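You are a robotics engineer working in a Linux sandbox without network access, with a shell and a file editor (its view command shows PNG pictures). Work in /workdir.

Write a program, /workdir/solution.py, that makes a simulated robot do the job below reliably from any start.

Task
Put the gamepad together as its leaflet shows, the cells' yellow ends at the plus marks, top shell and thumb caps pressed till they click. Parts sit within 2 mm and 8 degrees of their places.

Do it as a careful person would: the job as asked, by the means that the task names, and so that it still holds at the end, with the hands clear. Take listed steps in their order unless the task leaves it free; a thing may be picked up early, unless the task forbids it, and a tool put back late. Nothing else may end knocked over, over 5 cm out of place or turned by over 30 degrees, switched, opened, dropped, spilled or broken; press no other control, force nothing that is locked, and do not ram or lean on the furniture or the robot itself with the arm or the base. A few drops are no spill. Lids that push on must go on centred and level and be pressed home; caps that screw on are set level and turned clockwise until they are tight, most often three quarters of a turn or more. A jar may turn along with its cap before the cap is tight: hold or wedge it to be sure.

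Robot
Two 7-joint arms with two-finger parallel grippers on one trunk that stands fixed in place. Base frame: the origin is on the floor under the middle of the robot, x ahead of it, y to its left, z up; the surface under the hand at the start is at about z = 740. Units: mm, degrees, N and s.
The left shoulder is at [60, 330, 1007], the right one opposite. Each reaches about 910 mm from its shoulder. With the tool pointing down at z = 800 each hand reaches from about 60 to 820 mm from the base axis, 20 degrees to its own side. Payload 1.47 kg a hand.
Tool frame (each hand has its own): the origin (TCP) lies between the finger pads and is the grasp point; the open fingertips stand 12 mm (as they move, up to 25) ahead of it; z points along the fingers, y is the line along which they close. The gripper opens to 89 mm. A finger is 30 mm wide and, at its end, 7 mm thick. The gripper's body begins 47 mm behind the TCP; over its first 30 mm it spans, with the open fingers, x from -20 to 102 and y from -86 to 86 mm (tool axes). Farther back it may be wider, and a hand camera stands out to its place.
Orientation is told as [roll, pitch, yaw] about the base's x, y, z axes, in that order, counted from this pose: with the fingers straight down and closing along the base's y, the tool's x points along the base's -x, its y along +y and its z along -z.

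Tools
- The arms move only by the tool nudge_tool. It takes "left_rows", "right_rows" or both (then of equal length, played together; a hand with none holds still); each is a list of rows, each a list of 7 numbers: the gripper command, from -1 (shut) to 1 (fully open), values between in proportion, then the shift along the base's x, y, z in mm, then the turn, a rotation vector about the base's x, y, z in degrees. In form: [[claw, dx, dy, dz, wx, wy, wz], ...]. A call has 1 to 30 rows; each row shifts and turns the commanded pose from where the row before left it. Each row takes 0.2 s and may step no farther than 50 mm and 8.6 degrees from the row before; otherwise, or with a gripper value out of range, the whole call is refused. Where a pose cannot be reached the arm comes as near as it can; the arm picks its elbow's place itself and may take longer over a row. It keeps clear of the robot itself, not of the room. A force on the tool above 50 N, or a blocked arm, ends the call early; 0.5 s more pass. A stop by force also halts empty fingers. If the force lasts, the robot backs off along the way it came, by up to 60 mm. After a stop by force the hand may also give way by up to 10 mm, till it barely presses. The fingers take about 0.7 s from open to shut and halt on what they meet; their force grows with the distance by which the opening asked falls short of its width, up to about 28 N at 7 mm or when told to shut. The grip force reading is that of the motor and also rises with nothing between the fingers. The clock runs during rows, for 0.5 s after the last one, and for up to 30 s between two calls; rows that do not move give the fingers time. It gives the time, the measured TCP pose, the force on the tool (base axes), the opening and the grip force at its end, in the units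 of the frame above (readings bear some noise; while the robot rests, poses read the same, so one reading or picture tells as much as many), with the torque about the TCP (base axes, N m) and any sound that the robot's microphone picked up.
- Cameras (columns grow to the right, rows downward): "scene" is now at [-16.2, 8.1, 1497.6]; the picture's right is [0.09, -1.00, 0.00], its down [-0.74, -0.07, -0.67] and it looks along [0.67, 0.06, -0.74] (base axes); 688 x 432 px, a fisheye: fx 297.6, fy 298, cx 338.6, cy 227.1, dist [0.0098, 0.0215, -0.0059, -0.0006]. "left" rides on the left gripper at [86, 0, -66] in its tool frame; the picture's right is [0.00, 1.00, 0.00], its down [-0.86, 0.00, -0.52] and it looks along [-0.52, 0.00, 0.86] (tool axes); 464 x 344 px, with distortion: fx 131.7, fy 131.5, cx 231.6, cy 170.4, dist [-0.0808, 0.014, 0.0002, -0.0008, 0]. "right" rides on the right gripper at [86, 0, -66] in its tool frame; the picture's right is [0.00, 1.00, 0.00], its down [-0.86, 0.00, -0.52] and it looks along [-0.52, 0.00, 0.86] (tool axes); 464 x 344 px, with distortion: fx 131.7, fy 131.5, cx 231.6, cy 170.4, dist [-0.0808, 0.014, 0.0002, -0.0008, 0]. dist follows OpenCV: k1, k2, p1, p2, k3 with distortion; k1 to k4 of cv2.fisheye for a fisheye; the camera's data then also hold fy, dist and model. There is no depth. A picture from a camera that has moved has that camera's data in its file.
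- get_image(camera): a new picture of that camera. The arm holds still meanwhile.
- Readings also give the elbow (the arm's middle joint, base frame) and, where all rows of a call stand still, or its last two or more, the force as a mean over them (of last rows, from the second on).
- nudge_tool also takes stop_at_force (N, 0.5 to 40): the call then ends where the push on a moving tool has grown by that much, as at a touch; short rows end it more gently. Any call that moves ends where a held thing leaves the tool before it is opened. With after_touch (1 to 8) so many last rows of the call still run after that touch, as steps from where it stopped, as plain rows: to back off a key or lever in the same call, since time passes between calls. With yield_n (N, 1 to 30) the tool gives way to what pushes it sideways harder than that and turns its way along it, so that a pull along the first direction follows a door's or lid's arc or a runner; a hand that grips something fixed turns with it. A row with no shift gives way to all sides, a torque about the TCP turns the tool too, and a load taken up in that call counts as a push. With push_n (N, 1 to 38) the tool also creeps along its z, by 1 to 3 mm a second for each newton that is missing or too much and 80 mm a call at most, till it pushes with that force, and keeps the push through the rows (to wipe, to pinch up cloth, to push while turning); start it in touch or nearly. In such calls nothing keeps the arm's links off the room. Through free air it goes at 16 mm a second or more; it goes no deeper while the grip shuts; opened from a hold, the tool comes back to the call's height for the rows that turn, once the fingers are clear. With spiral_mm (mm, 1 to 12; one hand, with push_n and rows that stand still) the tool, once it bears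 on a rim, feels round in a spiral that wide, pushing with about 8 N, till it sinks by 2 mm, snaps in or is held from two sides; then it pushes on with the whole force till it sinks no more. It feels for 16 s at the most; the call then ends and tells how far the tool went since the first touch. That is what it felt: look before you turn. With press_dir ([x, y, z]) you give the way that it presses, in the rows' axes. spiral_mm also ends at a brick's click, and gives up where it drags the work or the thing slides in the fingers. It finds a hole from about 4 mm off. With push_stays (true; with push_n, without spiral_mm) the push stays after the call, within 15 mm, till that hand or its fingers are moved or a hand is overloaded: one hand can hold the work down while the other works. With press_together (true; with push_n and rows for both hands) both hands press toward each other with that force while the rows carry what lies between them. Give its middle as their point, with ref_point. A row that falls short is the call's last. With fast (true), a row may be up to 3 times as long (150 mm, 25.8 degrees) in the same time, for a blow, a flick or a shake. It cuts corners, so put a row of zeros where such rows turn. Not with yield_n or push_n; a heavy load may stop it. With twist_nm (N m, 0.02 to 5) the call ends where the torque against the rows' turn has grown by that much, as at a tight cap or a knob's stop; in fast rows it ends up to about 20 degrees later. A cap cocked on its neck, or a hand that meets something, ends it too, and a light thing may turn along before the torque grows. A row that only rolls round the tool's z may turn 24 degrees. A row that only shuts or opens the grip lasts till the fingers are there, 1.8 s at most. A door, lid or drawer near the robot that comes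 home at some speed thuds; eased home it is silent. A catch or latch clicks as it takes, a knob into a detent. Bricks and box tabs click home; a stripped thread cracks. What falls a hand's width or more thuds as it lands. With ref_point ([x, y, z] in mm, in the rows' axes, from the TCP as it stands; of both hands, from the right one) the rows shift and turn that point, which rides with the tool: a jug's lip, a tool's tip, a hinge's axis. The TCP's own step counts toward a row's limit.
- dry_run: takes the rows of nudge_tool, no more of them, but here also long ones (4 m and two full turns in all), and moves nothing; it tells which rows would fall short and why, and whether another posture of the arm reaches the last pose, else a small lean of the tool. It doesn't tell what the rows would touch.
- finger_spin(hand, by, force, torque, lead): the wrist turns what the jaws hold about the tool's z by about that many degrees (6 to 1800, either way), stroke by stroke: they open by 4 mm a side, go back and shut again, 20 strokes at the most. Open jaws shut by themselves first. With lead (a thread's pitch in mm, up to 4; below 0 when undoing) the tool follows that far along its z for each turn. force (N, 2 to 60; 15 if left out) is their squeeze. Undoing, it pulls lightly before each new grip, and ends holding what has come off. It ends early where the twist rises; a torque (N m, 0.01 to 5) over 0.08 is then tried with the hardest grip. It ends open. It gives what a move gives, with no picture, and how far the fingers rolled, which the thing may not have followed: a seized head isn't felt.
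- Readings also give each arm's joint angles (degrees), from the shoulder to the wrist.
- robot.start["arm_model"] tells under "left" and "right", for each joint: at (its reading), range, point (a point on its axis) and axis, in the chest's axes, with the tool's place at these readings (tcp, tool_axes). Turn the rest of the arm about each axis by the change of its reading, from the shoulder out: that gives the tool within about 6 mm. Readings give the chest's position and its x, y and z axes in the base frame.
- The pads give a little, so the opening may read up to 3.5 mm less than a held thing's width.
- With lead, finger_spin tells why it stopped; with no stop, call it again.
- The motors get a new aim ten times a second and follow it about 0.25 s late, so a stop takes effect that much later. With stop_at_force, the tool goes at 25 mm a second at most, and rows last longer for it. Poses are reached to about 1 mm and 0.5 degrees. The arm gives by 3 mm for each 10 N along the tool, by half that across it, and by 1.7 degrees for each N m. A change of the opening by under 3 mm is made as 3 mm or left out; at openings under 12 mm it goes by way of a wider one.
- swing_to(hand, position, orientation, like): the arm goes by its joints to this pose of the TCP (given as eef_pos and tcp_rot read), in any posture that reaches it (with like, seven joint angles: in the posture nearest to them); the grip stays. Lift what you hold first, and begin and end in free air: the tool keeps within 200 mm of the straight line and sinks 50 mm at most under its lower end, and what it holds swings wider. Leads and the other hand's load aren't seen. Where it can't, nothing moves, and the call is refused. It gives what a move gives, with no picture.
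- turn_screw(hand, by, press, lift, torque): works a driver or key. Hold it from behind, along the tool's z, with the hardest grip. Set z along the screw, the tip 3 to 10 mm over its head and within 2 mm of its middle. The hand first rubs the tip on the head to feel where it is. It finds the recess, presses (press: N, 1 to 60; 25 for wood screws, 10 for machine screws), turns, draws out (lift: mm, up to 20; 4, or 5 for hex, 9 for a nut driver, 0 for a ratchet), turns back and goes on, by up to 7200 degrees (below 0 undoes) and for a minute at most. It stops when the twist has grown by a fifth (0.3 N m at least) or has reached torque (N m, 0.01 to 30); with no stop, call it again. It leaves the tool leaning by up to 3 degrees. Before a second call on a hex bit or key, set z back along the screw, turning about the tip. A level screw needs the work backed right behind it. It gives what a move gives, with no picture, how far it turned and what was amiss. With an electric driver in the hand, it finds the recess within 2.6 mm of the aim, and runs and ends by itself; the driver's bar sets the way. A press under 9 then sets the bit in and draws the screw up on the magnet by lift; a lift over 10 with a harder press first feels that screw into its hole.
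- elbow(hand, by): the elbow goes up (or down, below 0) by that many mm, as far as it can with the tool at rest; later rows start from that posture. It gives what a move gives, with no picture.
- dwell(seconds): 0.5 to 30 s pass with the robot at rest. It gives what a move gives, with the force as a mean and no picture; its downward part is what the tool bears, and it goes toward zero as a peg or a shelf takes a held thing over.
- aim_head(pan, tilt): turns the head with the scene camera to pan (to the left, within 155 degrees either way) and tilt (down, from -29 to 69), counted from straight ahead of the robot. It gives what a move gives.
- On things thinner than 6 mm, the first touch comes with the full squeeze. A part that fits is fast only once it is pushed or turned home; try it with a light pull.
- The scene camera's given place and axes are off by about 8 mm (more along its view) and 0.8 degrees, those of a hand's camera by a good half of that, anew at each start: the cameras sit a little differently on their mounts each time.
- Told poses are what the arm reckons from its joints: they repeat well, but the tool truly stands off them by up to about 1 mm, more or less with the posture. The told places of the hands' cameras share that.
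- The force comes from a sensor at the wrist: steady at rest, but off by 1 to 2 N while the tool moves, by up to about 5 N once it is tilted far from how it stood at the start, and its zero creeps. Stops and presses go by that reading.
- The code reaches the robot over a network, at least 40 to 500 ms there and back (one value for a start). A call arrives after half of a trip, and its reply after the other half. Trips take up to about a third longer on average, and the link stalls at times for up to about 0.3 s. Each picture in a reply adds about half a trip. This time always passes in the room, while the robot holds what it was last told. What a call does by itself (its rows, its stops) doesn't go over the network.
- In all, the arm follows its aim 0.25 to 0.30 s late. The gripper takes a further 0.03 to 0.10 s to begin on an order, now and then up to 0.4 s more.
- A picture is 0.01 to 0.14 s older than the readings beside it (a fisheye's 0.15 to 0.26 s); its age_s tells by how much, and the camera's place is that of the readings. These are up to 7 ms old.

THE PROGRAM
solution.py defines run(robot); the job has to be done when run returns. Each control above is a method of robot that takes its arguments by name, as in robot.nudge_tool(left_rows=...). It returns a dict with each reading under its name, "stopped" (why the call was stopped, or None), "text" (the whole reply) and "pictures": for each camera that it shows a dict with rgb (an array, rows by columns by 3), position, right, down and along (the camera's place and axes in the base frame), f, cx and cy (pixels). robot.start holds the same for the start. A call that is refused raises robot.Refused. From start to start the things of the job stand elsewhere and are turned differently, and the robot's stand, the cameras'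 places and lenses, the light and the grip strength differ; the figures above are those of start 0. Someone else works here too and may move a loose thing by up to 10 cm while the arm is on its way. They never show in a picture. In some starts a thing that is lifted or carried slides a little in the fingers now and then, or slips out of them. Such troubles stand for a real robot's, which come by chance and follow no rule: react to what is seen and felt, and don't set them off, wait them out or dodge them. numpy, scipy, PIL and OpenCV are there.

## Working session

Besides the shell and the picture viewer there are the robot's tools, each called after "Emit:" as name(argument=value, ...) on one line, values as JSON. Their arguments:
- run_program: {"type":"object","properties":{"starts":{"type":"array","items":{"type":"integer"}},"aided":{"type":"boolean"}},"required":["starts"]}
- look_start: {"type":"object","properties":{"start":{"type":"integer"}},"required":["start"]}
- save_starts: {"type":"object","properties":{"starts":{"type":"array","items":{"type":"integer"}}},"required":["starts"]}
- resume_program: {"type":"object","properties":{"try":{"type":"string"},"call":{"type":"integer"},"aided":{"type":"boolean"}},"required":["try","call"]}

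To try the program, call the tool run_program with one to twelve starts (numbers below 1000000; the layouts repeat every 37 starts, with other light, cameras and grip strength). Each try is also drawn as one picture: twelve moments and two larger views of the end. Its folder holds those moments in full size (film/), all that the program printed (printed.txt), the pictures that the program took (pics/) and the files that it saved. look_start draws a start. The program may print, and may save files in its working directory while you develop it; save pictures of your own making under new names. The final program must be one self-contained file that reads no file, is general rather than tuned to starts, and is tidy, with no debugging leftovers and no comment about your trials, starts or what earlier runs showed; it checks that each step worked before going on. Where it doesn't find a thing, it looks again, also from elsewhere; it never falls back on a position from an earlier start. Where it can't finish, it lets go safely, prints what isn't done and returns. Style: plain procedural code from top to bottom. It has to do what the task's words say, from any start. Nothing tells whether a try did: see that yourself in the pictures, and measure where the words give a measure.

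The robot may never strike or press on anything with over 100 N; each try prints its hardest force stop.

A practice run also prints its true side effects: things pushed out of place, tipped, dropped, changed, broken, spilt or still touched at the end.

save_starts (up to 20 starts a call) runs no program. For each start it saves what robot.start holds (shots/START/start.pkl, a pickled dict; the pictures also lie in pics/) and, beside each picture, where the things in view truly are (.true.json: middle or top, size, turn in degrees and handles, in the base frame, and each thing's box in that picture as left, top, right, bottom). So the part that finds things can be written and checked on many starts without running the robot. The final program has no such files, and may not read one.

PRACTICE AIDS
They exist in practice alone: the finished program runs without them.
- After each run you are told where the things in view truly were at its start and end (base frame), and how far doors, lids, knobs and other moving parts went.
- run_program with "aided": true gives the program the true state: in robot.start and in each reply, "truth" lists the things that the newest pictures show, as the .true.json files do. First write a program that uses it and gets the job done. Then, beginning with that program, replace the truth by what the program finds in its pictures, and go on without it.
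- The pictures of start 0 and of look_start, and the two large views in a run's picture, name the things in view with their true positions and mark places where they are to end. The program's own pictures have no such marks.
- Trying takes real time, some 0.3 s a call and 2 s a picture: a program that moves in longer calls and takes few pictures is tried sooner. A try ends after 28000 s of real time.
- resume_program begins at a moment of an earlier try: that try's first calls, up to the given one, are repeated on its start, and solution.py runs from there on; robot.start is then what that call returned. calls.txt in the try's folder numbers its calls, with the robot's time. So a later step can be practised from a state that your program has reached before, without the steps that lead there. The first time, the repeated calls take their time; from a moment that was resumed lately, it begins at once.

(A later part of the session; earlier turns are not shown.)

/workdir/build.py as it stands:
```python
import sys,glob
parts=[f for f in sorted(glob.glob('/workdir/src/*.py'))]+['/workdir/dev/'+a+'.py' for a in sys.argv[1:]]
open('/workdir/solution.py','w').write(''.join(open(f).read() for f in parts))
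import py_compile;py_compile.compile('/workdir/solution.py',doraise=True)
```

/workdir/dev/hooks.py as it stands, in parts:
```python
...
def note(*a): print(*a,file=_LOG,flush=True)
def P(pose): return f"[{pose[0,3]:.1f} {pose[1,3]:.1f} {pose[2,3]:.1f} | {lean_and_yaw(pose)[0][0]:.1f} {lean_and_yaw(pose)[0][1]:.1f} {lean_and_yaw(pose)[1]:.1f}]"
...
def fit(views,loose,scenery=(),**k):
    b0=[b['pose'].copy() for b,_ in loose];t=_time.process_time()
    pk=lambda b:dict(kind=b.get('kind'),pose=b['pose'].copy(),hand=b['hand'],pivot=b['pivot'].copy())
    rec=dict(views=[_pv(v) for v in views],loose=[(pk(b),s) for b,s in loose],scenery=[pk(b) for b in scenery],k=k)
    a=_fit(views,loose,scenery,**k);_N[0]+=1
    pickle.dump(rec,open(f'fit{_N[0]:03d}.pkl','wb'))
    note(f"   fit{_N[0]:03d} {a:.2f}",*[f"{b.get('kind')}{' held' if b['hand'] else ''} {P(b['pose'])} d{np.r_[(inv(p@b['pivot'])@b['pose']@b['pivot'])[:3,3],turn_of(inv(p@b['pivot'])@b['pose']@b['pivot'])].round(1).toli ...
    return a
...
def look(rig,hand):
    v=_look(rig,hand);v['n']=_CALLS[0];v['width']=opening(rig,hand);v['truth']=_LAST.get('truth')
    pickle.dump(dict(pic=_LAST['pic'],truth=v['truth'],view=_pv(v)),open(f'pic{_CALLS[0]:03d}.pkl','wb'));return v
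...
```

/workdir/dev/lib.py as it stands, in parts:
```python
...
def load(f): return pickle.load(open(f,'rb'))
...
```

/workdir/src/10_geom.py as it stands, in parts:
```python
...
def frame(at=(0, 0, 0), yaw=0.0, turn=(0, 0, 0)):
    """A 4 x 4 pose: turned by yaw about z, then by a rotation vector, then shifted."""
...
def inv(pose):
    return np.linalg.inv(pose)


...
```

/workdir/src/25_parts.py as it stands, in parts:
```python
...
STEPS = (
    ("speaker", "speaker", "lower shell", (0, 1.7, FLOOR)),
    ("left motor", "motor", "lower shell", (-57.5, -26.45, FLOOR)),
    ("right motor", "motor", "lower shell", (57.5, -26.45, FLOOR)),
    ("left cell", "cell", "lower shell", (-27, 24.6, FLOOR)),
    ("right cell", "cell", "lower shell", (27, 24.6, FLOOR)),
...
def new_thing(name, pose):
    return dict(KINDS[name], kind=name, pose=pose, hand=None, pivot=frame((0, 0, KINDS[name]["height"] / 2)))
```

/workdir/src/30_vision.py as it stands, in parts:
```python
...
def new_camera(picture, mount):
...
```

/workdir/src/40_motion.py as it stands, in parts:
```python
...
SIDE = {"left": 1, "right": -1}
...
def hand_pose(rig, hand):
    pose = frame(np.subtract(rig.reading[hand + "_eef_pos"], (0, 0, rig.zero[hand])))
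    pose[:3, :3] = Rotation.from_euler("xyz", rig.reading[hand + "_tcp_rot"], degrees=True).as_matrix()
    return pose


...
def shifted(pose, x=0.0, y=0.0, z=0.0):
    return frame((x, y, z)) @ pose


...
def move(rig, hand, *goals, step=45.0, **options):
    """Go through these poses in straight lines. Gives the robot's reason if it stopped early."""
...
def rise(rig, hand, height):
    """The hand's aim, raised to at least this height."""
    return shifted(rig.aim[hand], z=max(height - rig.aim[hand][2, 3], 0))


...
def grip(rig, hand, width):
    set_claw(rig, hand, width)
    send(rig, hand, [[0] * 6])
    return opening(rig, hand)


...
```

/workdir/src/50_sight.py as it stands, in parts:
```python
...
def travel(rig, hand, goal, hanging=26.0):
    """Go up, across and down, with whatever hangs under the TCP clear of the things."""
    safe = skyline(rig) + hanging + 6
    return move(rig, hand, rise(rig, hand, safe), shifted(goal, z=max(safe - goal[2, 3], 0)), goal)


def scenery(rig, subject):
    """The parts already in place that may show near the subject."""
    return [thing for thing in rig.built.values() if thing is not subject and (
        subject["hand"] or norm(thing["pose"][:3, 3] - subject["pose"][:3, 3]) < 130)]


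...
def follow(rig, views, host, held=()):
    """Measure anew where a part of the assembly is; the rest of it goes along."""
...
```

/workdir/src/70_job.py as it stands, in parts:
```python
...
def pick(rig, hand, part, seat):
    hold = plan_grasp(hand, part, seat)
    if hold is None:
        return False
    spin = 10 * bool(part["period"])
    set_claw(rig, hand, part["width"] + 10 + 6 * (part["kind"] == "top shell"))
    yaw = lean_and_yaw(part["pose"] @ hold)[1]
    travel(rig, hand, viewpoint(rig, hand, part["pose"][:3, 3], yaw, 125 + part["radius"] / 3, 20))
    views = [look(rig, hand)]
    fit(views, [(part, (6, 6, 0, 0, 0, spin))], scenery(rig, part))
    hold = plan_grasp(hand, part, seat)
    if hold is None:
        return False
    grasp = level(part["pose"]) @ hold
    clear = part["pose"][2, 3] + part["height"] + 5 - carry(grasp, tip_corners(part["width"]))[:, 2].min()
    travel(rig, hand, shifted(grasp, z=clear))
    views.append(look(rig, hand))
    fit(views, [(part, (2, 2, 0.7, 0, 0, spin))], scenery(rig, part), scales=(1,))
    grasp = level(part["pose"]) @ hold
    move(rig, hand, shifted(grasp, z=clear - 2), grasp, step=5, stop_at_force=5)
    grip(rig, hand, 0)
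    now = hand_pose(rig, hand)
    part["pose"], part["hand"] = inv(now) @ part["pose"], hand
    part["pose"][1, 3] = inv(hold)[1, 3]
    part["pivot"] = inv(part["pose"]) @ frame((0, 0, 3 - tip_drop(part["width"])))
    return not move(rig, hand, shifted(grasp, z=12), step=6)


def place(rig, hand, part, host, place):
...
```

```bash
cd /workdir && cut -c1-210 runs/011_start2/log.txt | grep -v "^   fit" | sed 's/stop_at_force/saf/' | head -120
```

```text
  c20 [489.0 -19.8 772.4 | -0.1 -0.1 -90.2] F[-0.5, -0.1, 0.3] w0.0 {'saf': 3} stopped in row 8 (right hand): touch
  c21 [489.2 -19.6 772.4 | -0.1 -0.1 -90.1] F[-1.7, -1.2, 3.9] w0.0 {'push_n': 3} 
CAL right 0.8071526527404785 [0.6 3.7 6.6 | 0.0 0.1 0.4] {'left': 0.0, 'right': np.float64(0.23556768153048324)}
  c41 [489.6 -20.7 773.3 | -0.1 0.2 90.1] F[-0.3, 0.2, 0.7] w0.0 {'saf': 3} stopped in row 7 (left hand): touch
  c42 [489.8 -20.9 773.2 | -0.1 0.2 90.1] F[-1.0, 0.9, 2.9] w0.0 {'push_n': 3} 
CAL left 0.7723218083381653 [1.6 -1.0 3.2 | -0.5 0.1 0.1] {'left': np.float64(0.949196683415721), 'right': np.float64(0.23556768153048324)}
STEP speaker left call 43 t 86.5 real 91
  c48 [591.7 193.5 771.6 | 0.1 0.1 -168.1] F[-0.1, 0.2, 0.3] w27.9 {'saf': 5} 
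  c49 [591.6 193.7 771.8 | 0.0 0.0 -168.1] F[-0.1, 0.3, 0.4] w17.6  
  c54 [533.0 -21.4 783.1 | 0.2 -1.6 179.4] F[0.0, 0.1, 0.1] w17.6 {'saf': 4} 
  c55 [532.9 -21.2 783.1 | -0.3 -1.6 179.4] F[0.1, 0.0, 0.2] w23.1  
   RESULT [-0.5 -0.7 0.2 | -2.0 0.1 -0.3] [([532.0, -20.0, 756.0], -91.0, 0, [751.0, 761.0])]
STEP left motor left call 59 t 112.1 real 117
  c64 [618.6 226.2 774.5 | -0.1 -0.0 102.3] F[0.0, -0.2, 0.4] w30.0 {'saf': 5} 
  c65 [618.3 226.3 775.1 | -0.1 -0.0 102.3] F[0.0, 0.1, 0.2] w19.9  
  c70 [504.3 37.3 786.3 | -1.6 -0.2 88.6] F[0.1, 0.3, -0.1] w19.9 {'saf': 4} 
  c71 [504.3 37.3 786.5 | -1.6 -0.2 88.6] F[0.2, 0.2, 0.2] w24.4  
   RESULT [0.5 0.1 -1.4 | -2.6 -1.3 -0.6] [([505.0, 38.0, 761.0], -92.0, 0, [751.0, 771.0])]
STEP right motor left call 75 t 136.6 real 142
  c80 [629.0 175.6 774.8 | 0.1 -0.2 103.0] F[0.1, 0.2, 0.5] w30.4 {'saf': 5} 
  c81 [628.8 175.7 774.6 | 0.2 -0.1 103.0] F[-0.1, 0.1, 0.3] w19.9  
  c86 [504.5 -79.4 787.8 | -0.6 -0.4 90.7] F[-0.2, 0.3, 2.5] w19.9 {'saf': 4} 
  c87 [503.7 -78.7 785.7 | -0.6 -0.4 90.7] F[0.2, 0.1, 0.1] w24.4  
   RESULT [-0.4 -1.6 -0.9 | -3.5 0.1 1.4] [([503.0, -77.0, 761.0], -91.0, 0, [751.0, 771.0])]
STEP left cell left call 91 t 160.1 real 166
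  c96 [556.7 186.1 773.4 | -14.8 -3.1 102.4] F[0.0, 0.2, 0.1] w20.4 {'saf': 5} 
  c97 [556.8 185.9 773.6 | -14.8 -3.1 102.4] F[0.1, 0.1, 0.4] w10.5  
  c102 [555.7 5.3 780.7 | -15.3 0.3 88.3] F[-0.9, 0.5, 2.5] w10.5 {'saf': 4} 
  c103 [555.6 5.4 779.3 | -15.3 0.3 88.3] F[0.1, 0.4, 0.4] w15.1  
   RESULT [-0.2 -0.3 0.9 | -2.9 0.2 -1.4] [([555.0, 6.0, 756.0], -92.0, 0, [751.0, 761.0])]
STEP right cell left call 107 t 184.6 real 193
  c112 [518.0 177.7 773.7 | -14.6 -2.8 101.8] F[0.1, 0.0, 0.1] w20.4 {'saf': 5} 
  c113 [518.0 177.7 773.7 | -14.6 -2.9 101.9] F[0.1, 0.0, 0.2] w10.5  
  c118 [555.1 -48.6 781.0 | -15.3 0.5 88.3] F[-0.7, 0.5, 2.3] w10.5 {'saf': 4} 
  c119 [555.2 -48.5 779.5 | -15.3 0.5 88.3] F[0.2, 0.5, 0.5] w15.1  
   RESULT [0.0 -0.1 1.1 | -2.4 -1.0 -0.2] [([555.0, -48.0, 756.0], -92.0, 4, [751.0, 762.0])]
STEP board left call 123 t 208.7 real 223
  c128 [712.3 175.8 771.3 | -0.0 -0.1 90.0] F[-0.1, 0.2, 0.2] w59.2 {'saf': 5} 
  c129 [712.2 175.8 771.3 | -0.0 -0.1 90.0] F[0.0, 0.1, 0.2] w49.1  
  c134 [545.7 -21.1 784.8 | -1.3 -1.5 89.5] F[0.1, 0.0, 0.3] w49.1 {'saf': 4} 
  c135 [545.7 -21.4 784.9 | -1.0 -1.6 89.6] F[0.0, 0.1, 0.2] w54.0  
   RESULT [-0.2 0.7 -0.1 | -1.4 0.1 -0.1] [([546.0, -21.0, 766.0], -90.0, 0, [762.0, 769.0])]
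STEP left stick right call 140 t 237.1 real 250
  c145 [645.9 -174.3 776.8 | 0.0 -0.1 -85.6] F[-0.5, -0.1, 0.0] w26.0 {'saf': 5} 
  c146 [646.6 -174.0 778.2 | 0.1 0.3 -85.6] F[-0.7, -0.2, 2.6] w16.4  
  c151 [537.5 -0.5 799.9 | -0.3 1.7 -88.8] F[-0.8, -0.2, 0.2] w16.4 {'saf': 4} stopped in row 5 (right hand): touch
  c152 [538.6 -0.5 799.9 | -0.3 1.6 -88.8] F[-0.2, -0.2, 0.1] w21.2  
   RESULT [-0.3 1.1 2.2 | 5.2 -0.8 1.0] [([536.0, -1.0, 776.0], -90.0, 0, [764.0, 788.0])]
STEP right stick right call 156 t 261.3 real 281
  c161 [650.9 -228.7 775.3 | -0.1 0.2 -85.4] F[-0.4, 0.0, 0.2] w26.5 {'saf': 5} 
  c162 [650.7 -228.4 775.8 | -0.1 0.2 -85.4] F[-0.2, 0.0, 0.3] w17.6  
  c167 [536.8 -38.8 799.1 | 0.3 0.1 -88.6] F[-0.4, -0.1, 0.3] w17.6 {'saf': 4} stopped in row 6 (right hand): touch
  c168 [536.9 -38.8 799.1 | 0.2 0.1 -88.6] F[-0.3, 0.0, 0.2] w22.9  
   RESULT [0.6 1.3 1.4 | 4.7 -1.5 1.7] [([536.0, -39.0, 776.0], -89.0, 0, [764.0, 788.0])]
STEP direction pad right call 172 t 285.4 real 307
  c177 [522.4 -183.9 776.3 | 0.0 -0.2 -175.0] F[-0.1, -0.3, 0.4] w32.8 {'saf': 5} 
  c178 [522.4 -183.9 776.4 | 0.0 -0.2 -174.9] F[-0.1, -0.2, 0.5] w22.9  
  c183 [555.4 29.1 796.3 | 1.3 0.2 -90.5] F[-0.3, -1.1, 1.0] w22.9 {'saf': 4} 
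  c184 [555.4 29.2 796.3 | 1.3 0.2 -90.4] F[-0.2, 0.0, 0.4] w27.5  
   RESULT [-0.6 -0.9 0.5 | -3.6 -0.3 -0.9] [([555.0, 31.0, 775.0], -1.0, 0, [764.0, 785.0])]
STEP menu strip right call 188 t 312.2 real 338
  c193 [585.2 -206.3 775.9 | -0.0 0.3 -84.7] F[0.0, 0.1, 0.4] w15.5 {'saf': 5} 
  c194 [585.0 -206.5 775.7 | -0.1 -0.0 -84.7] F[-0.2, 0.0, 0.2] w6.1  
  c199 [562.7 -18.8 797.3 | 0.0 -0.5 -89.0] F[-0.3, -0.1, 0.4] w6.1 {'saf': 4} stopped in row 7 (right hand): touch
  c200 [562.7 -18.8 797.3 | 0.0 -0.5 -89.0] F[-0.3, 0.1, 0.4] w10.7  
   RESULT [0.0 1.6 0.1 | -0.9 -3.2 0.7] [([563.0, -19.0, 774.0], -89.0, 0, [764.0, 784.0])]
STEP button pad right call 204 t 336.6 real 376
  c209 [527.7 -237.6 777.9 | -0.0 0.1 -130.0] F[-0.5, 0.0, 0.5] w30.0 {'saf': 5} 
  c210 [527.3 -237.5 778.0 | -0.0 0.1 -129.9] F[-0.3, 0.0, 0.6] w18.9  
  c215 [555.1 -68.2 799.3 | 0.5 -0.5 -133.9] F[-0.2, 0.0, 0.2] w18.9 {'saf': 4} stopped in row 7 (right hand): touch
  c216 [555.2 -68.1 799.6 | 0.6 -0.5 -133.4] F[-0.1, -0.2, 0.4] w23.9  
   RESULT [-0.1 0.1 0.5 | 1.1 -0.5 1.0] [([555.0, -68.0, 775.0], -89.0, 0, [764.0, 785.0])]
STEP top shell right call 220 t 361.3 real 420
  c225 [688.2 -11.9 769.1 | 0.1 -0.0 -101.6] F[-0.4, -0.2, 0.6] w75.2 {'saf': 5} 
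  c226 [688.6 -12.0 769.7 | 0.1 -0.0 -101.5] F[-1.1, 0.1, 3.4] w56.5  
  c231 [546.4 -19.8 791.9 | 1.2 0.6 -89.1] F[-0.6, -0.5, 1.3] w59.2 {'saf': 4} stopped in row 13 (right hand): touch
  c232 [546.4 -19.8 791.8 | 1.2 0.6 -89.1] F[-0.3, -0.3, 0.7] w64.5  
   RESULT [-0.2 -0.1 3.2 | -0.2 -0.7 0.4] [([531.0, -19.0, 773.0], -89.0, 1, [761.0, 785.0])]
  c238 [547.2 -17.8 808.4 | -0.2 0.2 -89.8] F[-0.5, -0.1, 1.4] w0.0 {'saf': 4} stopped in row 6 (right hand): touch
  c239 [548.3 -17.5 807.2 | 0.1 0.0 -89.8] F[-6.7, -4.5, 19.6] w0.0 {'push_n': 20} 
  c240 [548.6 -17.4 807.0 | 0.2 -0.2 -89.8] F[-13.5, -9.5, 35.1] w0.0 {'push_n': 35} 
STEP left cap right call 241 t 401.0 real 496
  c246 [708.7 -170.6 775.6 | -0.2 -0.0 -85.1] F[-0.3, -0.1, 1.0] w27.9 {'saf': 5} 
  c247 [708.5 -170.6 775.3 | -0.2 -0.0 -85.1] F[-0.2, -0.1, 0.8] w18.1  
  c252 [536.1 0.2 818.0 | 1.1 0.1 -88.4] F[-0.4, -0.2, 0.7] w18.1 {'saf': 4} stopped in row 7 (right hand): touch
  c253 [537.3 1.0 811.3 | 1.3 -0.3 -88.4] F[-5.0, -3.5, 17.5] w18.1 {'push_n': 18} heard: snap 
  c254 [536.9 0.6 811.6 | 1.3 -0.3 -88.4] F[-0.3, -0.1, 0.6] w23.5  
   RESULT [-0.6 0.3 1.8 | 1.1 -8.9 -0.1] [([536.0, 2.0, 788.0], -89.0, 0, [781.0, 796.0])]
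STEP right cap right call 258 t 428.1 real 535
  c263 [712.9 -222.1 776.2 | 0.0 0.0 -85.2] F[-0.4, 0.0, 0.8] w28.3 {'saf': 5} 
  c264 [712.8 -222.1 776.1 | 0.0 0.0 -85.2] F[-0.5, 0.1, 0.7] w18.1  
  c269 [536.4 -36.1 819.2 | 0.9 0.0 -89.1] F[-0.8, -0.1, 1.4] w18.1 {'saf': 4} stopped in row 6 (right hand): touch
  c270 [538.2 -34.2 818.1 | 1.2 -0.5 -89.1] F[-4.8, -2.6, 18.0] w18.1 {'push_n': 18} 
  c271 [538.0 -34.4 818.4 | 1.2 -0.4 -89.1] F[-0.6, -0.2, 0.8] w23.5  
   RESULT [-2.4 2.0 6.0 | -7.1 -12.7 -0.3] [([539.0, -32.0, 794.0], -94.0, 20, [783.0, 805.0])]
```

View /workdir/runs/011_start7/film.png

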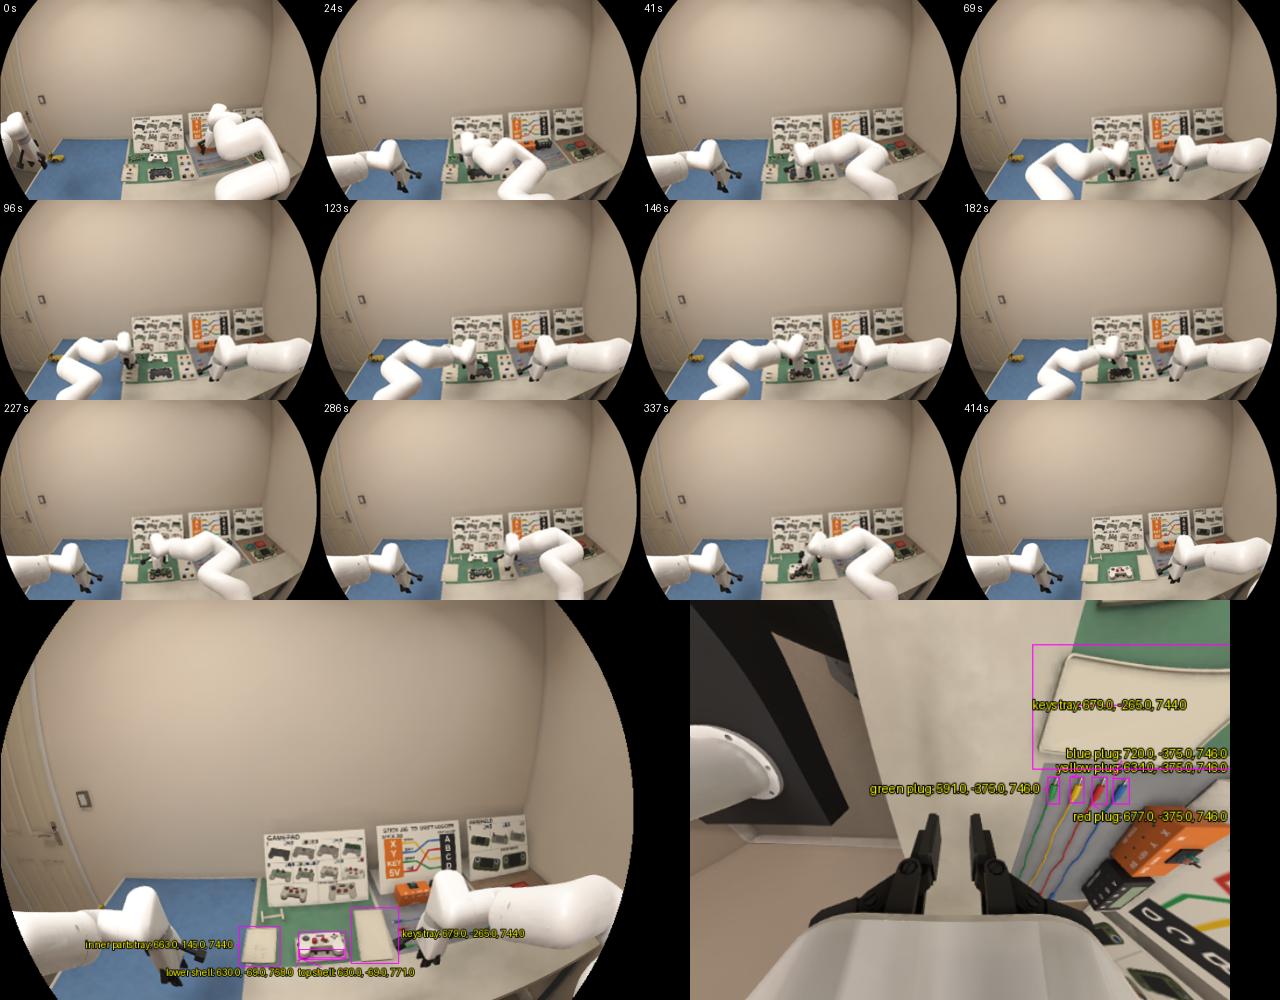

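```bash
cd /workdir && for s in 7 21 10; do echo "== $s"; grep -E "CAL|RESULT|FAILED|STEP" runs/011_start$s/log.txt | sed 's/np.float64//g; s/call.*//; s/   RESULT//; s/STEP //' | tr -d '\n' | sed 's/)\]/)]\n/g; s/\.0,/,/g' | cut -c1-330; sed -n '/STEP top/,$p' runs/011_start$s/log.txt | grep "^  c" | sed 's/stop_at_force/saf/; s/stopped in row//; s/(right hand)//' | cut -c1-150 | grep -E "push|touch|left the"; done
```

```text
== 7
CAL right 0.8215762138366699 [3.6 3.8 -3.0 | -0.3 0.0 -0.2] {'left': 0, 'right': (0.28832405167656816)}CAL left 0.801083254814148 [2.0 -0.6 3.3 | -0.5 -0.1 0.1] {'left': (1.0813499306417498), 'right': (0.28832405167656816)}speaker left  [-0.1 -0.1 0.9 | -1.6 0.4 0.1] [([632, -70, 756.0], -89, 0, [751, 761.0])]
left motor left  [0.1 -0.2 -1.0 | -3.6 -2.7 -0.9] [([604, -13, 761.0], -94, 0, [751, 771.0])]
right motor left  [1.2 -1.1 -0.8 | -3.4 -2.6 1.4] [([604, -128, 761.0], -92, 0, [751, 771.0])]
left cell left  [0.1 -0.1 2.7 | -0.7 -1.0 1.8] [([655, -44, 756.0], -89, 0, [751, 761.0])]
right cell left  [0.3 -0.3 0.8 | -2.0 -2.6 1.5] [([655, -98, 756.0], -89, 0, [751, 761.0])]
board left  [0.2 0.6 -0.6 | -1.6 0.3 -0.4] [([646, -71, 766.0], -90, 0, [762, 769.0])]
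left stick right  [1.1 1.5 1.4 | 5.1 -1.4 1.2] [([635, -51, 776.0], -89, 0, [764, 788.0])]
right stick right  [0.8 0.8 1.2 | 3.3 -3.9 -0.1] [([635, -89, 776.0], -90, 0, [764, 788.0])]
direction pad right  [0.2 -0.5 0.1 | -1.5 1.1 -0.3] [([655, -21, 775.0], 0, 0, [764, 785.0])]
menu strip right  [-0.4 -1.2 0.6 | -3.4 -0.9 0.0] [([663, -70, 774.0], -89, 0, [764, 784.0])]
button pad right  [0.5 0.1 1.5 | 1.8 -2.1 0.7] [([655, -119, 775.0], -89, 0, [764, 785.0])]
top shell right  [-0.3 0.4 2.2 | -0.2 0.1 -0.0] [([631, -70, 773.0], -90, 0, [761, 784.0])]
left cap right  [-1.7 1.1 2.6 | 3.4 2.4 0.1] [([636, -49, 789.0], -104, 0, [782, 797.0])]
right cap right  [-7.3 2.1 2.2 | 4.5 -5.1 -0.0] [([637, -80, 789.0], -57, 60, [775, 804.0])]
  c231 [644.0 -78.0 798.5 | 23.9 -5.8 90.9] F[-0.3, -0.3, 0.4] w59.5 {'saf': 4}  13 : touch
  c238 [648.0 -68.3 808.2 | 0.0 0.0 -90.4] F[0.2, 0.2, 0.4] w0.0 {'saf': 4}  8 : touch
  c239 [648.7 -67.9 807.3 | 0.1 -0.3 -90.5] F[-9.4, -4.7, 20.0] w0.0 {'push_n': 20} 
  c240 [648.5 -67.8 806.2 | 0.3 -0.4 -90.3] F[-18.6, -8.2, 35.4] w0.0 {'push_n': 35} heard: snap 
  c252 [636.2 -48.0 819.7 | 0.1 0.1 -89.9] F[0.0, 0.1, 0.4] w17.8 {'saf': 4}  7 : touch
  c253 [637.6 -47.1 819.3 | 0.5 -0.3 -89.9] F[-4.7, -2.2, 18.1] w17.8 {'push_n': 18} 
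  c269 [634.9 -86.1 819.4 | 0.3 -1.3 -89.7] F[0.5, 0.1, 0.4] w18.5 {'saf': 4}  6 : touch
  c270 [637.9 -84.0 818.2 | 0.6 -2.0 -89.7] F[-3.1, -0.7, 16.9] w18.5 {'push_n': 18} 
== 21
CAL right 0.8165750861167907 [-2.9 0.2 -4.2 | -0.2 -0.1 -0.1] {'left': 0, 'right': (-0.40301570392273334)}CAL left 0.7885330557823181 [4.8 -3.9 -3.2 | -0.4 -0.2 0.1] {'left': (0.018700538409461842), 'right': (-0.40301570392273334)}speaker left FAILEDleft motor left  [0.7 -0.7 -1.7 | -2.5 -2.1 1.2] [([604, 87, 761.0], -92, 0, [75
right motor left  [0.6 -0.4 -1.2 | -3.4 -1.3 3.0] [([604, -28, 761.0], -89, 0, [751, 771.0])]
left cell left  [0.1 0.6 -0.1 | -1.3 -1.8 0.0] [([656, 57, 756.0], -90, 0, [751, 761.0])]
right cell left  [-0.6 -0.3 0.8 | -1.5 -1.3 1.0] [([655, 3, 756.0], -90, 0, [751, 761.0])]
board left  [0.2 0.3 -0.6 | -2.2 0.4 -0.7] [([646, 29, 766.0], -91, 0, [762, 769.0])]
left stick right  [1.1 0.7 1.4 | 4.4 -4.9 0.1] [([636, 49, 776.0], -90, 0, [764, 788.0])]
right stick right  [0.9 1.1 1.4 | 4.0 -2.0 1.4] [([636, 11, 776.0], -89, 0, [764, 788.0])]
direction pad right  [0.9 -0.0 2.9 | 0.3 -2.6 -1.1] [([655, 79, 775.0], -1, 0, [764, 785.0])]
menu strip right  [0.3 -1.9 1.3 | -5.3 -0.5 0.2] [([663, 30, 774.0], -89, 0, [764, 784.0])]
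button pad right  [0.8 0.0 1.4 | 0.3 -1.3 0.4] [([655, -19, 775.0], -90, 0, [764, 785.0])]
top shell right  [-0.2 -0.6 2.1 | -0.0 0.1 1.4] [([630, 30, 772.0], -89, 0, [761, 784.0])]
left cap right  [-0.4 1.6 0.5 | 0.8 -0.7 -0.0] [([636, 51, 788.0], -89, 0, [781, 796.0])]
right cap right  [-1.1 1.6 3.1 | 6.0 1.5 0.2] [([636, 13, 789.0], -103, 0, [782, 797.0])]
  c225 [641.0 23.9 798.0 | 11.3 -13.8 90.4] F[0.2, 0.2, -0.8] w61.2 {'saf': 4}  13 : touch
  c232 [645.4 30.6 808.2 | 0.3 -0.1 -90.2] F[0.6, 0.2, 0.6] w0.0 {'saf': 4}  8 : touch
  c233 [646.1 31.2 806.5 | 0.3 -0.3 -90.2] F[-8.9, -5.7, 20.6] w0.0 {'push_n': 20} heard: snap 
  c245 [634.7 50.7 822.1 | 0.1 -2.7 90.3] F[0.0, -0.2, 0.3] w18.0 {'saf': 4}  7 : touch
  c246 [636.3 51.6 815.3 | 0.8 -3.0 90.3] F[-5.8, -3.5, 17.2] w18.0 {'push_n': 18} heard: snap 
  c262 [636.6 12.9 819.5 | 0.7 -0.3 -89.5] F[0.3, -0.1, 0.4] w18.0 {'saf': 4}  7 : touch
  c263 [638.3 14.1 818.4 | 0.6 -0.4 -89.1] F[-3.6, -2.2, 16.7] w18.0 {'push_n': 18} 
== 10
CAL right 0.8129834771156311 [2.7 2.1 -2.7 | 0.2 0.1 -0.4] {'left': 0, 'right': (0.03454254275891344)}CAL left 0.8041233062744141 [2.8 0.9 -5.4 | 0.1 -0.1 -0.2] {'left': (0.12666630812873336), 'right': (0.03454254275891344)}speaker left  [-0.3 -1.2 0.1 | -2.7 0.1 0.1] [([532, 30, 756.0], -91, 0, [751, 761.0])]
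left motor left  [-0.3 -0.5 -1.4 | -2.3 -1.7 0.7] [([504, 88, 761.0], -92, 0, [751, 771.0])]
right motor left  [-0.3 -0.5 -0.8 | -2.2 -0.6 2.9] [([504, -28, 761.0], -87, 0, [751, 771.0])]
left cell left  [-0.3 0.1 4.8 | -1.6 0.5 0.2] [([556, 56, 758.0], -90, 6, [751, 766.0])]
right cell left  [-0.0 -0.5 0.1 | 0.4 -0.4 -0.0] [([555, 2, 756.0], -91, 0, [751, 761.0])]
board left  [-0.2 0.2 1.8 | 4.8 0.9 0.3] [([546, 29, 768.0], -90, 7, [762, 774.0])]
left stick right  [-0.7 1.3 -0.5 | 4.4 0.1 0.8] [([534, 49, 777.0], -90, 7, [764, 790.0])]
right stick right  [0.1 1.1 -1.6 | 0.8 -1.6 0.4] [([536, 11, 776.0], -90, 0, [764, 788.0])]
direction pad right  [1.6 -0.6 -0.2 | -1.5 1.3 -2.6] [([555, 80, 776.0], -2, 8, [764, 788.0])]
menu strip right  [0.0 1.8 -0.2 | 4.5 -2.4 -0.0] [([563, 30, 774.0], -90, 0, [764, 784.0])]
button pad right  [-0.1 0.5 0.2 | 5.9 0.2 0.1] [([555, -18, 776.0], -90, 6, [764, 788.0])]
top shell left  [-1.6 0.2 3.2 | 0.3 -0.4 0.3] [([531, 30, 773.0], -89, 1, [761, 785.0])]
left cap right  [-2.2 0.7 2.7 | 2.8 1.5 0.0] [([536, 51, 789.0], -77, 0, [782, 797.0])]
right cap right  [-7.7 -0.3 2.4 | -2.4 -4.0 0.0] [([536, 20, 790.0], -137, 54, [775, 805.0])]
  c232 [546.7 30.4 790.8 | 0.6 0.9 -89.1] F[-0.7, 0.1, 0.9] w59.1 {'saf': 4}  13 (left hand): touch
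  c239 [547.2 31.7 808.4 | 0.2 0.1 90.1] F[0.0, 0.3, 1.3] w0.0 {'saf': 4}  7 (left hand): touch
  c240 [548.3 30.7 807.3 | 0.0 -0.2 90.1] F[-6.9, 5.3, 20.4] w0.0 {'push_n': 20} 
  c241 [548.7 30.1 807.2 | -0.1 -0.2 90.1] F[-13.4, 8.2, 33.9] w0.0 {'push_n': 35} 
  c254 [536.9 48.8 820.0 | 0.6 0.0 -89.2] F[0.0, 0.0, 0.5] w18.1 {'saf': 4}  6 : touch
  c255 [537.6 49.7 819.7 | 0.9 -0.3 -89.2] F[-4.8, -4.3, 17.6] w18.1 {'push_n': 18} 
  c271 [536.4 12.6 819.3 | 0.5 -0.3 -90.1] F[0.2, 0.1, 0.7] w18.1 {'saf': 4}  7 : touch
  c272 [538.1 14.3 818.2 | 0.4 -0.3 -90.1] F[-3.7, -2.2, 17.2] w18.1 {'push_n': 18} 
```

```bash
cd /workdir && sed -n '/STEP speaker/,/STEP left motor/p' runs/011_start21/log.txt | cut -c1-260; sed -n '/STEP left cell/,/STEP right cell/p' runs/011_start10/log.txt | cut -c1-200;  for s in 2 7 21 10; do sed -n '/STEP left cap/,$p' runs/011_start$s/log.txt | grep -E "held|top shell" | cut -c1-200; done; grep -v "^ *$" runs/011_start21/printed.txt | tail -5
```

```text
STEP speaker left call 43 t 75.2 real 84
   fit005 0.82 speaker [688.0 212.5 744.0 | 0.0 0.0 -93.0] d[-0.6, 0.9, -0.0, 0.0, 0.0, -0.0]
   fit006 0.74 speaker [688.1 212.4 744.9 | 0.0 0.0 -93.0] d[0.1, 0.1, 0.9, 0.0, 0.0, -0.0]
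  c48 [690.2 212.4 773.2 | 0.1 -0.0 176.9] F[0.1, -0.1, 0.1] w28.1 {'stop_at_force': 5} 
  c49 [690.1 212.4 773.3 | 0.1 -0.0 176.9] F[0.0, -0.1, 0.4] w17.2  
  c51 [633.7 30.7 790.9 | 0.0 0.0 179.9] F[0.2, 0.0, 0.3] w0.0  stopped in row 8 (left hand): the held thing left the tool; the commanded pose is now the measured one
FAILED
STEP left motor left call 53 t 89.9 real 97
STEP left cell left call 91 t 143.8 real 152
   fit020 0.85 cell [505.9 226.6 744.0 | 0.0 0.0 -104.2] d[-0.5, -0.2, 0.0, 0.0, 0.0, -0.2]
   fit021 0.69 cell [506.0 226.6 744.2 | 0.0 0.0 -104.1] d[-0.0, 0.0, 0.2, 0.0, 0.0, 0.1]
  c96 [506.1 225.9 773.7 | -14.7 3.7 76.0] F[-0.3, -0.4, 0.2] w20.5 {'stop_at_force': 5} 
  c97 [506.1 225.9 773.8 | -14.7 3.7 76.0] F[-0.4, -0.4, 0.2] w10.5  
   fit022 0.75 lower shell [530.6 29.8 748.1 | 0.0 0.1 -89.9] d[0.3, -0.3, 0.1, -0.1, 0.0, 0.0]
   fit023 0.16 cell held [8.3 0.2 -28.5 | 0.2 -15.4 -178.7] d[-0.0, -0.0, -0.1, -0.2, -0.3, 1.3]
  c102 [555.4 55.8 784.3 | -15.3 0.1 88.8] F[-0.2, -0.4, 0.0] w10.5 {'stop_at_force': 4} stopped in row 9 (left hand): touch
  c103 [554.7 55.9 784.3 | -15.3 0.0 88.8] F[-0.2, -0.3, 0.2] w15.1  
   fit024 0.60 cell [555.3 57.1 755.8 | 0.5 1.6 -89.6] d[-0.8, 0.1, 1.1, -1.6, 0.4, 0.2]
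   RESULT [-0.3 0.1 4.8 | -1.6 0.5 0.2] [([556.0, 56.0, 758.0], -90.0, 6, [751.0, 766.0])]
STEP right cell left call 107 t 164.9 real 175
   fit067 0.79 top shell [532.1 -20.0 760.3 | 0.0 -0.2 -88.3] d[0.6, 1.2, 0.5, 0.2, 0.0, 1.3]
   fit068 0.25 thumb cap held [0.0 0.1 -32.0 | 0.1 -0.9 0.1] d[-0.1, 0.1, -0.2, 0.1, -1.1, -0.0]
   fit072 0.76 top shell [531.3 -18.6 760.6 | 0.5 -0.2 -88.9] d[-1.3, -0.8, 0.8, 0.2, 0.5, -0.7]
   fit073 0.40 thumb cap held [0.6 0.0 -31.4 | -0.2 -1.1 0.2] d[0.1, 0.1, 0.7, -0.2, -1.1, -0.0]
   fit067 0.80 top shell [631.5 -69.2 760.2 | 0.1 -0.1 -89.8] d[-0.9, 1.0, 0.4, 0.1, 0.1, -0.1]
   fit068 0.38 thumb cap held [0.5 0.1 -32.2 | 0.1 -0.4 0.2] d[0.2, 0.1, 0.6, 0.1, -0.3, -0.0]
   fit072 0.81 top shell [631.0 -68.8 760.5 | 0.2 -0.3 -89.8] d[-0.3, -0.5, 0.7, 0.3, 0.2, -0.1]
   fit073 0.48 thumb cap held [0.3 -0.4 -31.3 | -1.1 -0.4 -0.1] d[0.2, -0.2, 1.2, -0.9, -0.5, -0.0]
   fit064 0.76 top shell [630.7 30.2 760.7 | -0.3 -0.2 -89.5] d[-0.5, -0.0, 0.9, 0.2, -0.3, 0.7]
   fit065 0.60 thumb cap held [-0.3 0.7 -34.3 | 2.8 0.4 -179.8] d[-0.1, 0.3, 0.0, 0.0, 0.3, 0.0]
   fit069 0.80 top shell [631.2 31.2 760.5 | 0.1 -0.2 -89.2] d[-1.0, 0.5, 0.6, 0.2, 0.1, 0.3]
   fit070 0.42 thumb cap held [-0.1 0.2 -31.3 | 0.2 -0.6 0.1] d[0.1, 0.2, 0.6, 0.2, -0.6, -0.0]
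   fit067 0.78 top shell [531.7 28.8 760.1 | 0.1 -0.0 -89.3] d[0.6, 0.4, 0.3, 0.0, 0.1, 0.3]
   fit068 0.30 thumb cap held [-0.0 0.0 -32.1 | -0.1 -0.5 0.0] d[0.1, 0.0, 0.4, -0.1, -0.5, 0.0]
   fit072 0.77 top shell [531.5 30.0 760.5 | 0.3 -0.1 -89.9] d[-1.1, -0.2, 0.7, 0.1, 0.3, -0.6]
   fit073 0.45 thumb cap held [0.2 -0.1 -31.2 | -0.1 -0.2 0.1] d[0.1, -0.0, 0.7, -0.2, -0.1, -0.0]
```

```bash
cd /workdir/dev && export OMP_NUM_THREADS=1 && sed -n '46,54p' ../runs/011_start21/calls.txt | cut -c1-600; ls ../runs/011_start21/ | head -30 | tr '\n' ' '; python3 - <<'E'
from lib import *
r='../runs/011_start21'
fs=sorted(glob.glob(r+'/pic0[4-9]*.pkl'))
ims=[]
for f in fs:
    d=load(f)
    t=[(t['centre'],t['yaw'],t['tilt'],t['foot_top_z']) for t in d['truth'] if t['name']=='speaker']
    print(f[-7:-4],t,end='; ')
    if f[-7:-4] in('047','053','062','067'): ims.append(cv2.resize(d['pic']['rgb'][20:240,110:350,::-1],None,fx=2,fy=2,interpolation=cv2.INTER_CUBIC))
cv2.imwrite('a.png',np.hstack(ims))
E
```

```text
46 82.6 s nudge_tool
47 82.7 s get_image
48 84.0 s nudge_tool
49 85.0 s nudge_tool
50 86.4 s nudge_tool
51 88.7 s nudge_tool
52 89.9 s nudge_tool
53 90.0 s get_image
54 93.9 s nudge_tool
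calls.txt film film.png fit001.pkl fit002.pkl fit003.pkl fit004.pkl fit005.pkl fit006.pkl fit007.pkl fit008.pkl fit009.pkl fit010.pkl fit011.pkl fit012.pkl fit013.pkl fit014.pkl fit015.pkl fit016.pkl fit017.pkl fit018.pkl fit019.pkl fit020.pkl fit021.pkl fit022.pkl fit023.pkl fit024.pkl fit025.pkl fit026.pkl fit027.pkl 045 [([687.0, 212.0, 749.0], -93.0, 0, [744.0, 754.0])]; 047 [([687.0, 212.0, 749.0], -93.0, 0, [744.0, 754.0])]; 053 [([631.0, 31.0, 756.0], 44.0, 180, [751.0, 761.0])]; 055 []; 057 []; 062 [([631.0, 31.0, 756.0], 44.0, 180, [751.0, 761.0])]; 067 [([631.0, 31.0, 756.0], 44.0, 180, [751.0, 761.0])]; 069 [([631.0, 31.0, 756.0], 44.0, 180, [751.0, 761.0])]; 071 []; 073 []; 078 []; 083 []; 085 [([631.0, 31.0, 756.0], 44.0, 180, [751.0, 761.0])]; 087 []; 089 []; 094 [([631.0, 31.0, 756.0], 44.0, 180, [751.0, 761.0])]; 099 [([632.0, 31.0, 756.0], 44.0, 180, [751.0, 761.0])]; 
```

View /workdir/dev/a.png

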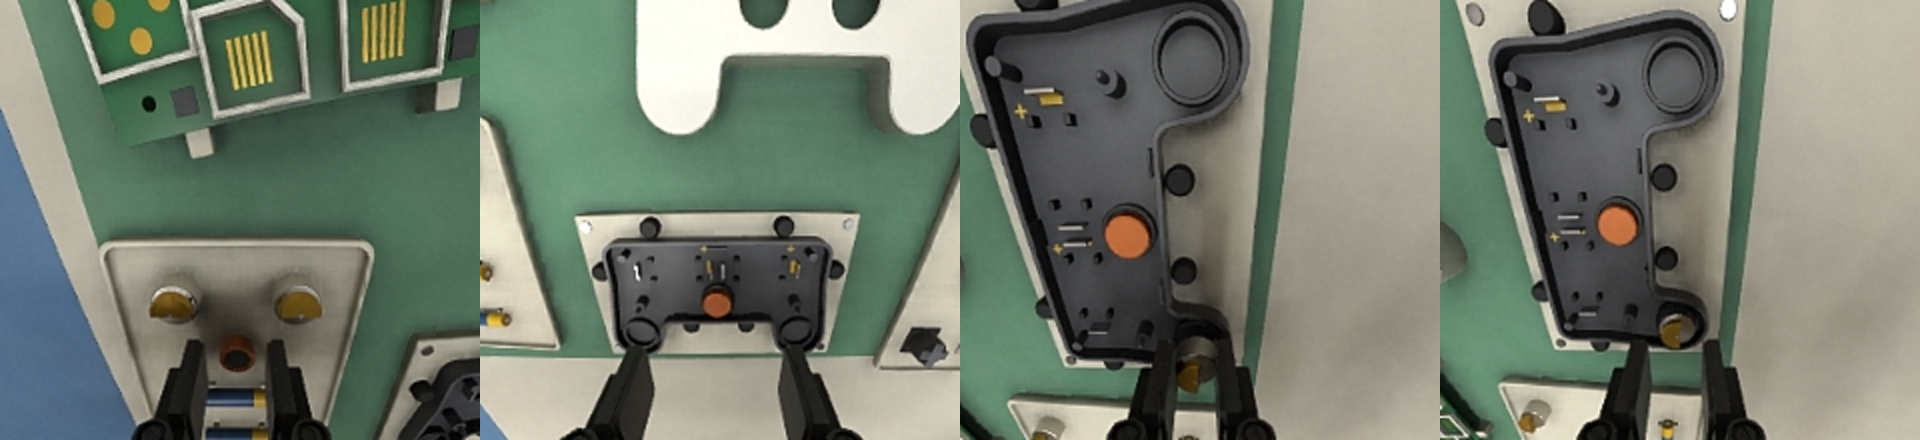

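```bash
cd /workdir && grep -E "STEP (top|left cap)" runs/011_start{2,7,21,10}/log.txt && cat > dev/capx.py <<'E'
from types import SimpleNamespace
import glob
def tpose(t): return frame((*t['centre'][:2],t['foot_top_z'][0]),t['yaw'])
def restore(robot,run,fitno,picno):
    rig=SimpleNamespace(robot=robot,reading=robot.start,claw={'left':-0.5,'right':-1.},camera={},built={},aim={},zero={'left':0.,'right':0.},working='right')
    r=pickle.load(open(f'{run}/fit{fitno:03d}.pkl','rb'));p=pickle.load(open(f'{run}/pic{r["views"][0]["pic"]:03d}.pkl','rb'))
    rig.camera['right']=new_camera(p['pic'],r['views'][0]['mount'])
    rig.zero['right']=float([l for l in open(run+'/log.txt') if l.startswith('CAL right')][0].split('(')[-1].split(')')[0])
    for i,b in enumerate([r['loose'][0][0]]+r['scenery']):
        if not b['hand']: rig.built[b['kind'] if b['kind'] not in rig.built else b['kind']+str(i)]=new_thing(b['kind'],b['pose'])
    for h in SIDE: rig.aim[h]=hand_pose(rig,h)
    return rig
def run(robot):
    s,n=(21,64) if robot.start['right_eef_pos'][1]>0 else (7,67)
    run=f'/workdir/runs/011_start{s}';rig=restore(robot,run,n,0);hand='right'
    caps={21:[(772,-147),(769,-199)],7:[(773,-248),(768,-299)]}[s]
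    for (name,kd,host,pl),c in zip(STEPS[-2:],caps):
        part=new_thing(kd,frame((*c,744),-90));host=rig.built[host];place=frame(pl)
        pick(rig,hand,part,host['pose']@place)
        goal=lambda:host['pose']@place@inv(part['pose'])
        travel(rig,hand,shifted(goal(),z=15),33)
        view=look(rig,hand);follow(rig,[view],host,[part]);fit([view],[(part,(0.4,0.3,0.8,1,1.5,0))],scenery(rig,part))
        target=goal();note('TARGET',P(target))
        for i,dx in enumerate((-2,-1,0,1,2)):
            for dy in (-2,-1,0,1,2)[::1-2*(i%2)]:
                move(rig,hand,shifted(target,dx,dy,10),step=4);a=hand_pose(rig,hand)[:3,3]-target[:3,3]
                move(rig,hand,shifted(target,dx,dy,-1),step=1.0,stop_at_force=2)
                b=hand_pose(rig,hand)[:3,3]-target[:3,3];note('PROBE',dx,dy,a.round(1),b.round(1))
                move(rig,hand,rise(rig,hand,target[2,3]+10),step=4)
        view=look(rig,hand);follow(rig,[view],host,[part]);fit([view],[(part,(0.4,0.3,0.8,1,1.5,0))],scenery(rig,part));note('TARGET',P(goal()))
        travel(rig,hand,frame((*c,744+7+25.3+3),-90),33);move(rig,hand,shifted(rig.aim[hand],z=-2.5));grip(rig,hand,28);move(rig,hand,rise(rig,hand,830))
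E
python3 build.py hooks capx
```

```text
runs/011_start2/log.txt:STEP top shell right call 220 t 361.3 real 420
runs/011_start2/log.txt:STEP left cap right call 241 t 401.0 real 496
runs/011_start7/log.txt:STEP top shell right call 220 t 320.0 real 368
runs/011_start7/log.txt:STEP left cap right call 241 t 363.4 real 458
runs/011_start21/log.txt:STEP top shell right call 214 t 290.8 real 338
runs/011_start21/log.txt:STEP left cap right call 234 t 329.1 real 409
runs/011_start10/log.txt:STEP top shell left call 221 t 325.4 real 362
runs/011_start10/log.txt:STEP left cap right call 243 t 371.6 real 462
```

Emit:
resume_program(try="011_start21", call=234, aided=true)

```text
start 21: the program ran to its end; ended at 599 s after 178 calls; force stops 0; side effects: none; picture: runs/012_start21/film.png
truly, at the start (base frame, mm): rumble motor middle [723.0, 236.0, 754.0], turned -93.0 degrees; battery cell middle [654.0, 214.0, 749.0], turned -93.0 degrees; rumble motor middle [720.0, 184.0, 754.0], turned -93.0 degrees; battery cell middle [614.0, 217.0, 749.0], turned -93.0 degrees; speaker middle [687.0, 212.0, 749.0], turned -93.0 degrees; gamepad board middle [816.0, 181.0, 755.0], turned -82.0 degrees; plug-in stick module middle [708.0, -143.0, 756.0], turned -93.0 degrees; plug-in stick module middle [705.0, -197.0, 756.0], turned -93.0 degrees; direction pad middle [586.0, -137.0, 754.0], turned -93.0 degrees; button pad middle [583.0, -191.0, 755.0], turned -93.0 degrees; menu key strip middle [645.0, -167.0, 754.0], turned -93.0 degrees; top shell middle [775.0, -11.0, 751.0], turned -89.0 degrees; red thumb cap middle [772.0, -147.0, 751.0], turned -93.0 degrees; red thumb cap middle [769.0, -199.0, 751.0], turned -93.0 degrees; green plug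 middle [591.0, -275.0, 746.0], turned -180.0 degrees; yellow plug middle [634.0, -275.0, 746.0], turned -180.0 degrees
truly, at the end (base frame, mm): rumble motor middle [604.0, 88.0, 761.0], turned -92.0 degrees; battery cell middle [655.0, 4.0, 756.0], turned -90.0 degrees; rumble motor middle [604.0, -27.0, 761.0], turned -89.0 degrees; battery cell middle [656.0, 57.0, 756.0], turned -90.0 degrees; speaker middle [632.0, 30.0, 756.0], turned 46.0 degrees; gamepad board middle [646.0, 30.0, 766.0], turned -90.0 degrees; plug-in stick module middle [636.0, 50.0, 776.0], turned -90.0 degrees; plug-in stick module middle [636.0, 11.0, 776.0], turned -89.0 degrees; direction pad middle [655.0, 79.0, 775.0], turned -1.0 degrees; button pad middle [655.0, -19.0, 775.0], turned -89.0 degrees; menu key strip middle [663.0, 30.0, 774.0], turned -89.0 degrees; top shell middle [631.0, 30.0, 771.0], turned -90.0 degrees; red thumb cap middle [733.0, -152.0, 751.0], turned 84.0 degrees; red thumb cap middle [729.0, -178.0, 751.0], turned -71.0 degrees; blue plug middle [720.0, -275.0, 746.0], turned -180.0 degrees; keys tray middle [679.0, -168.0, 744.0], turned -93.0 degrees
```

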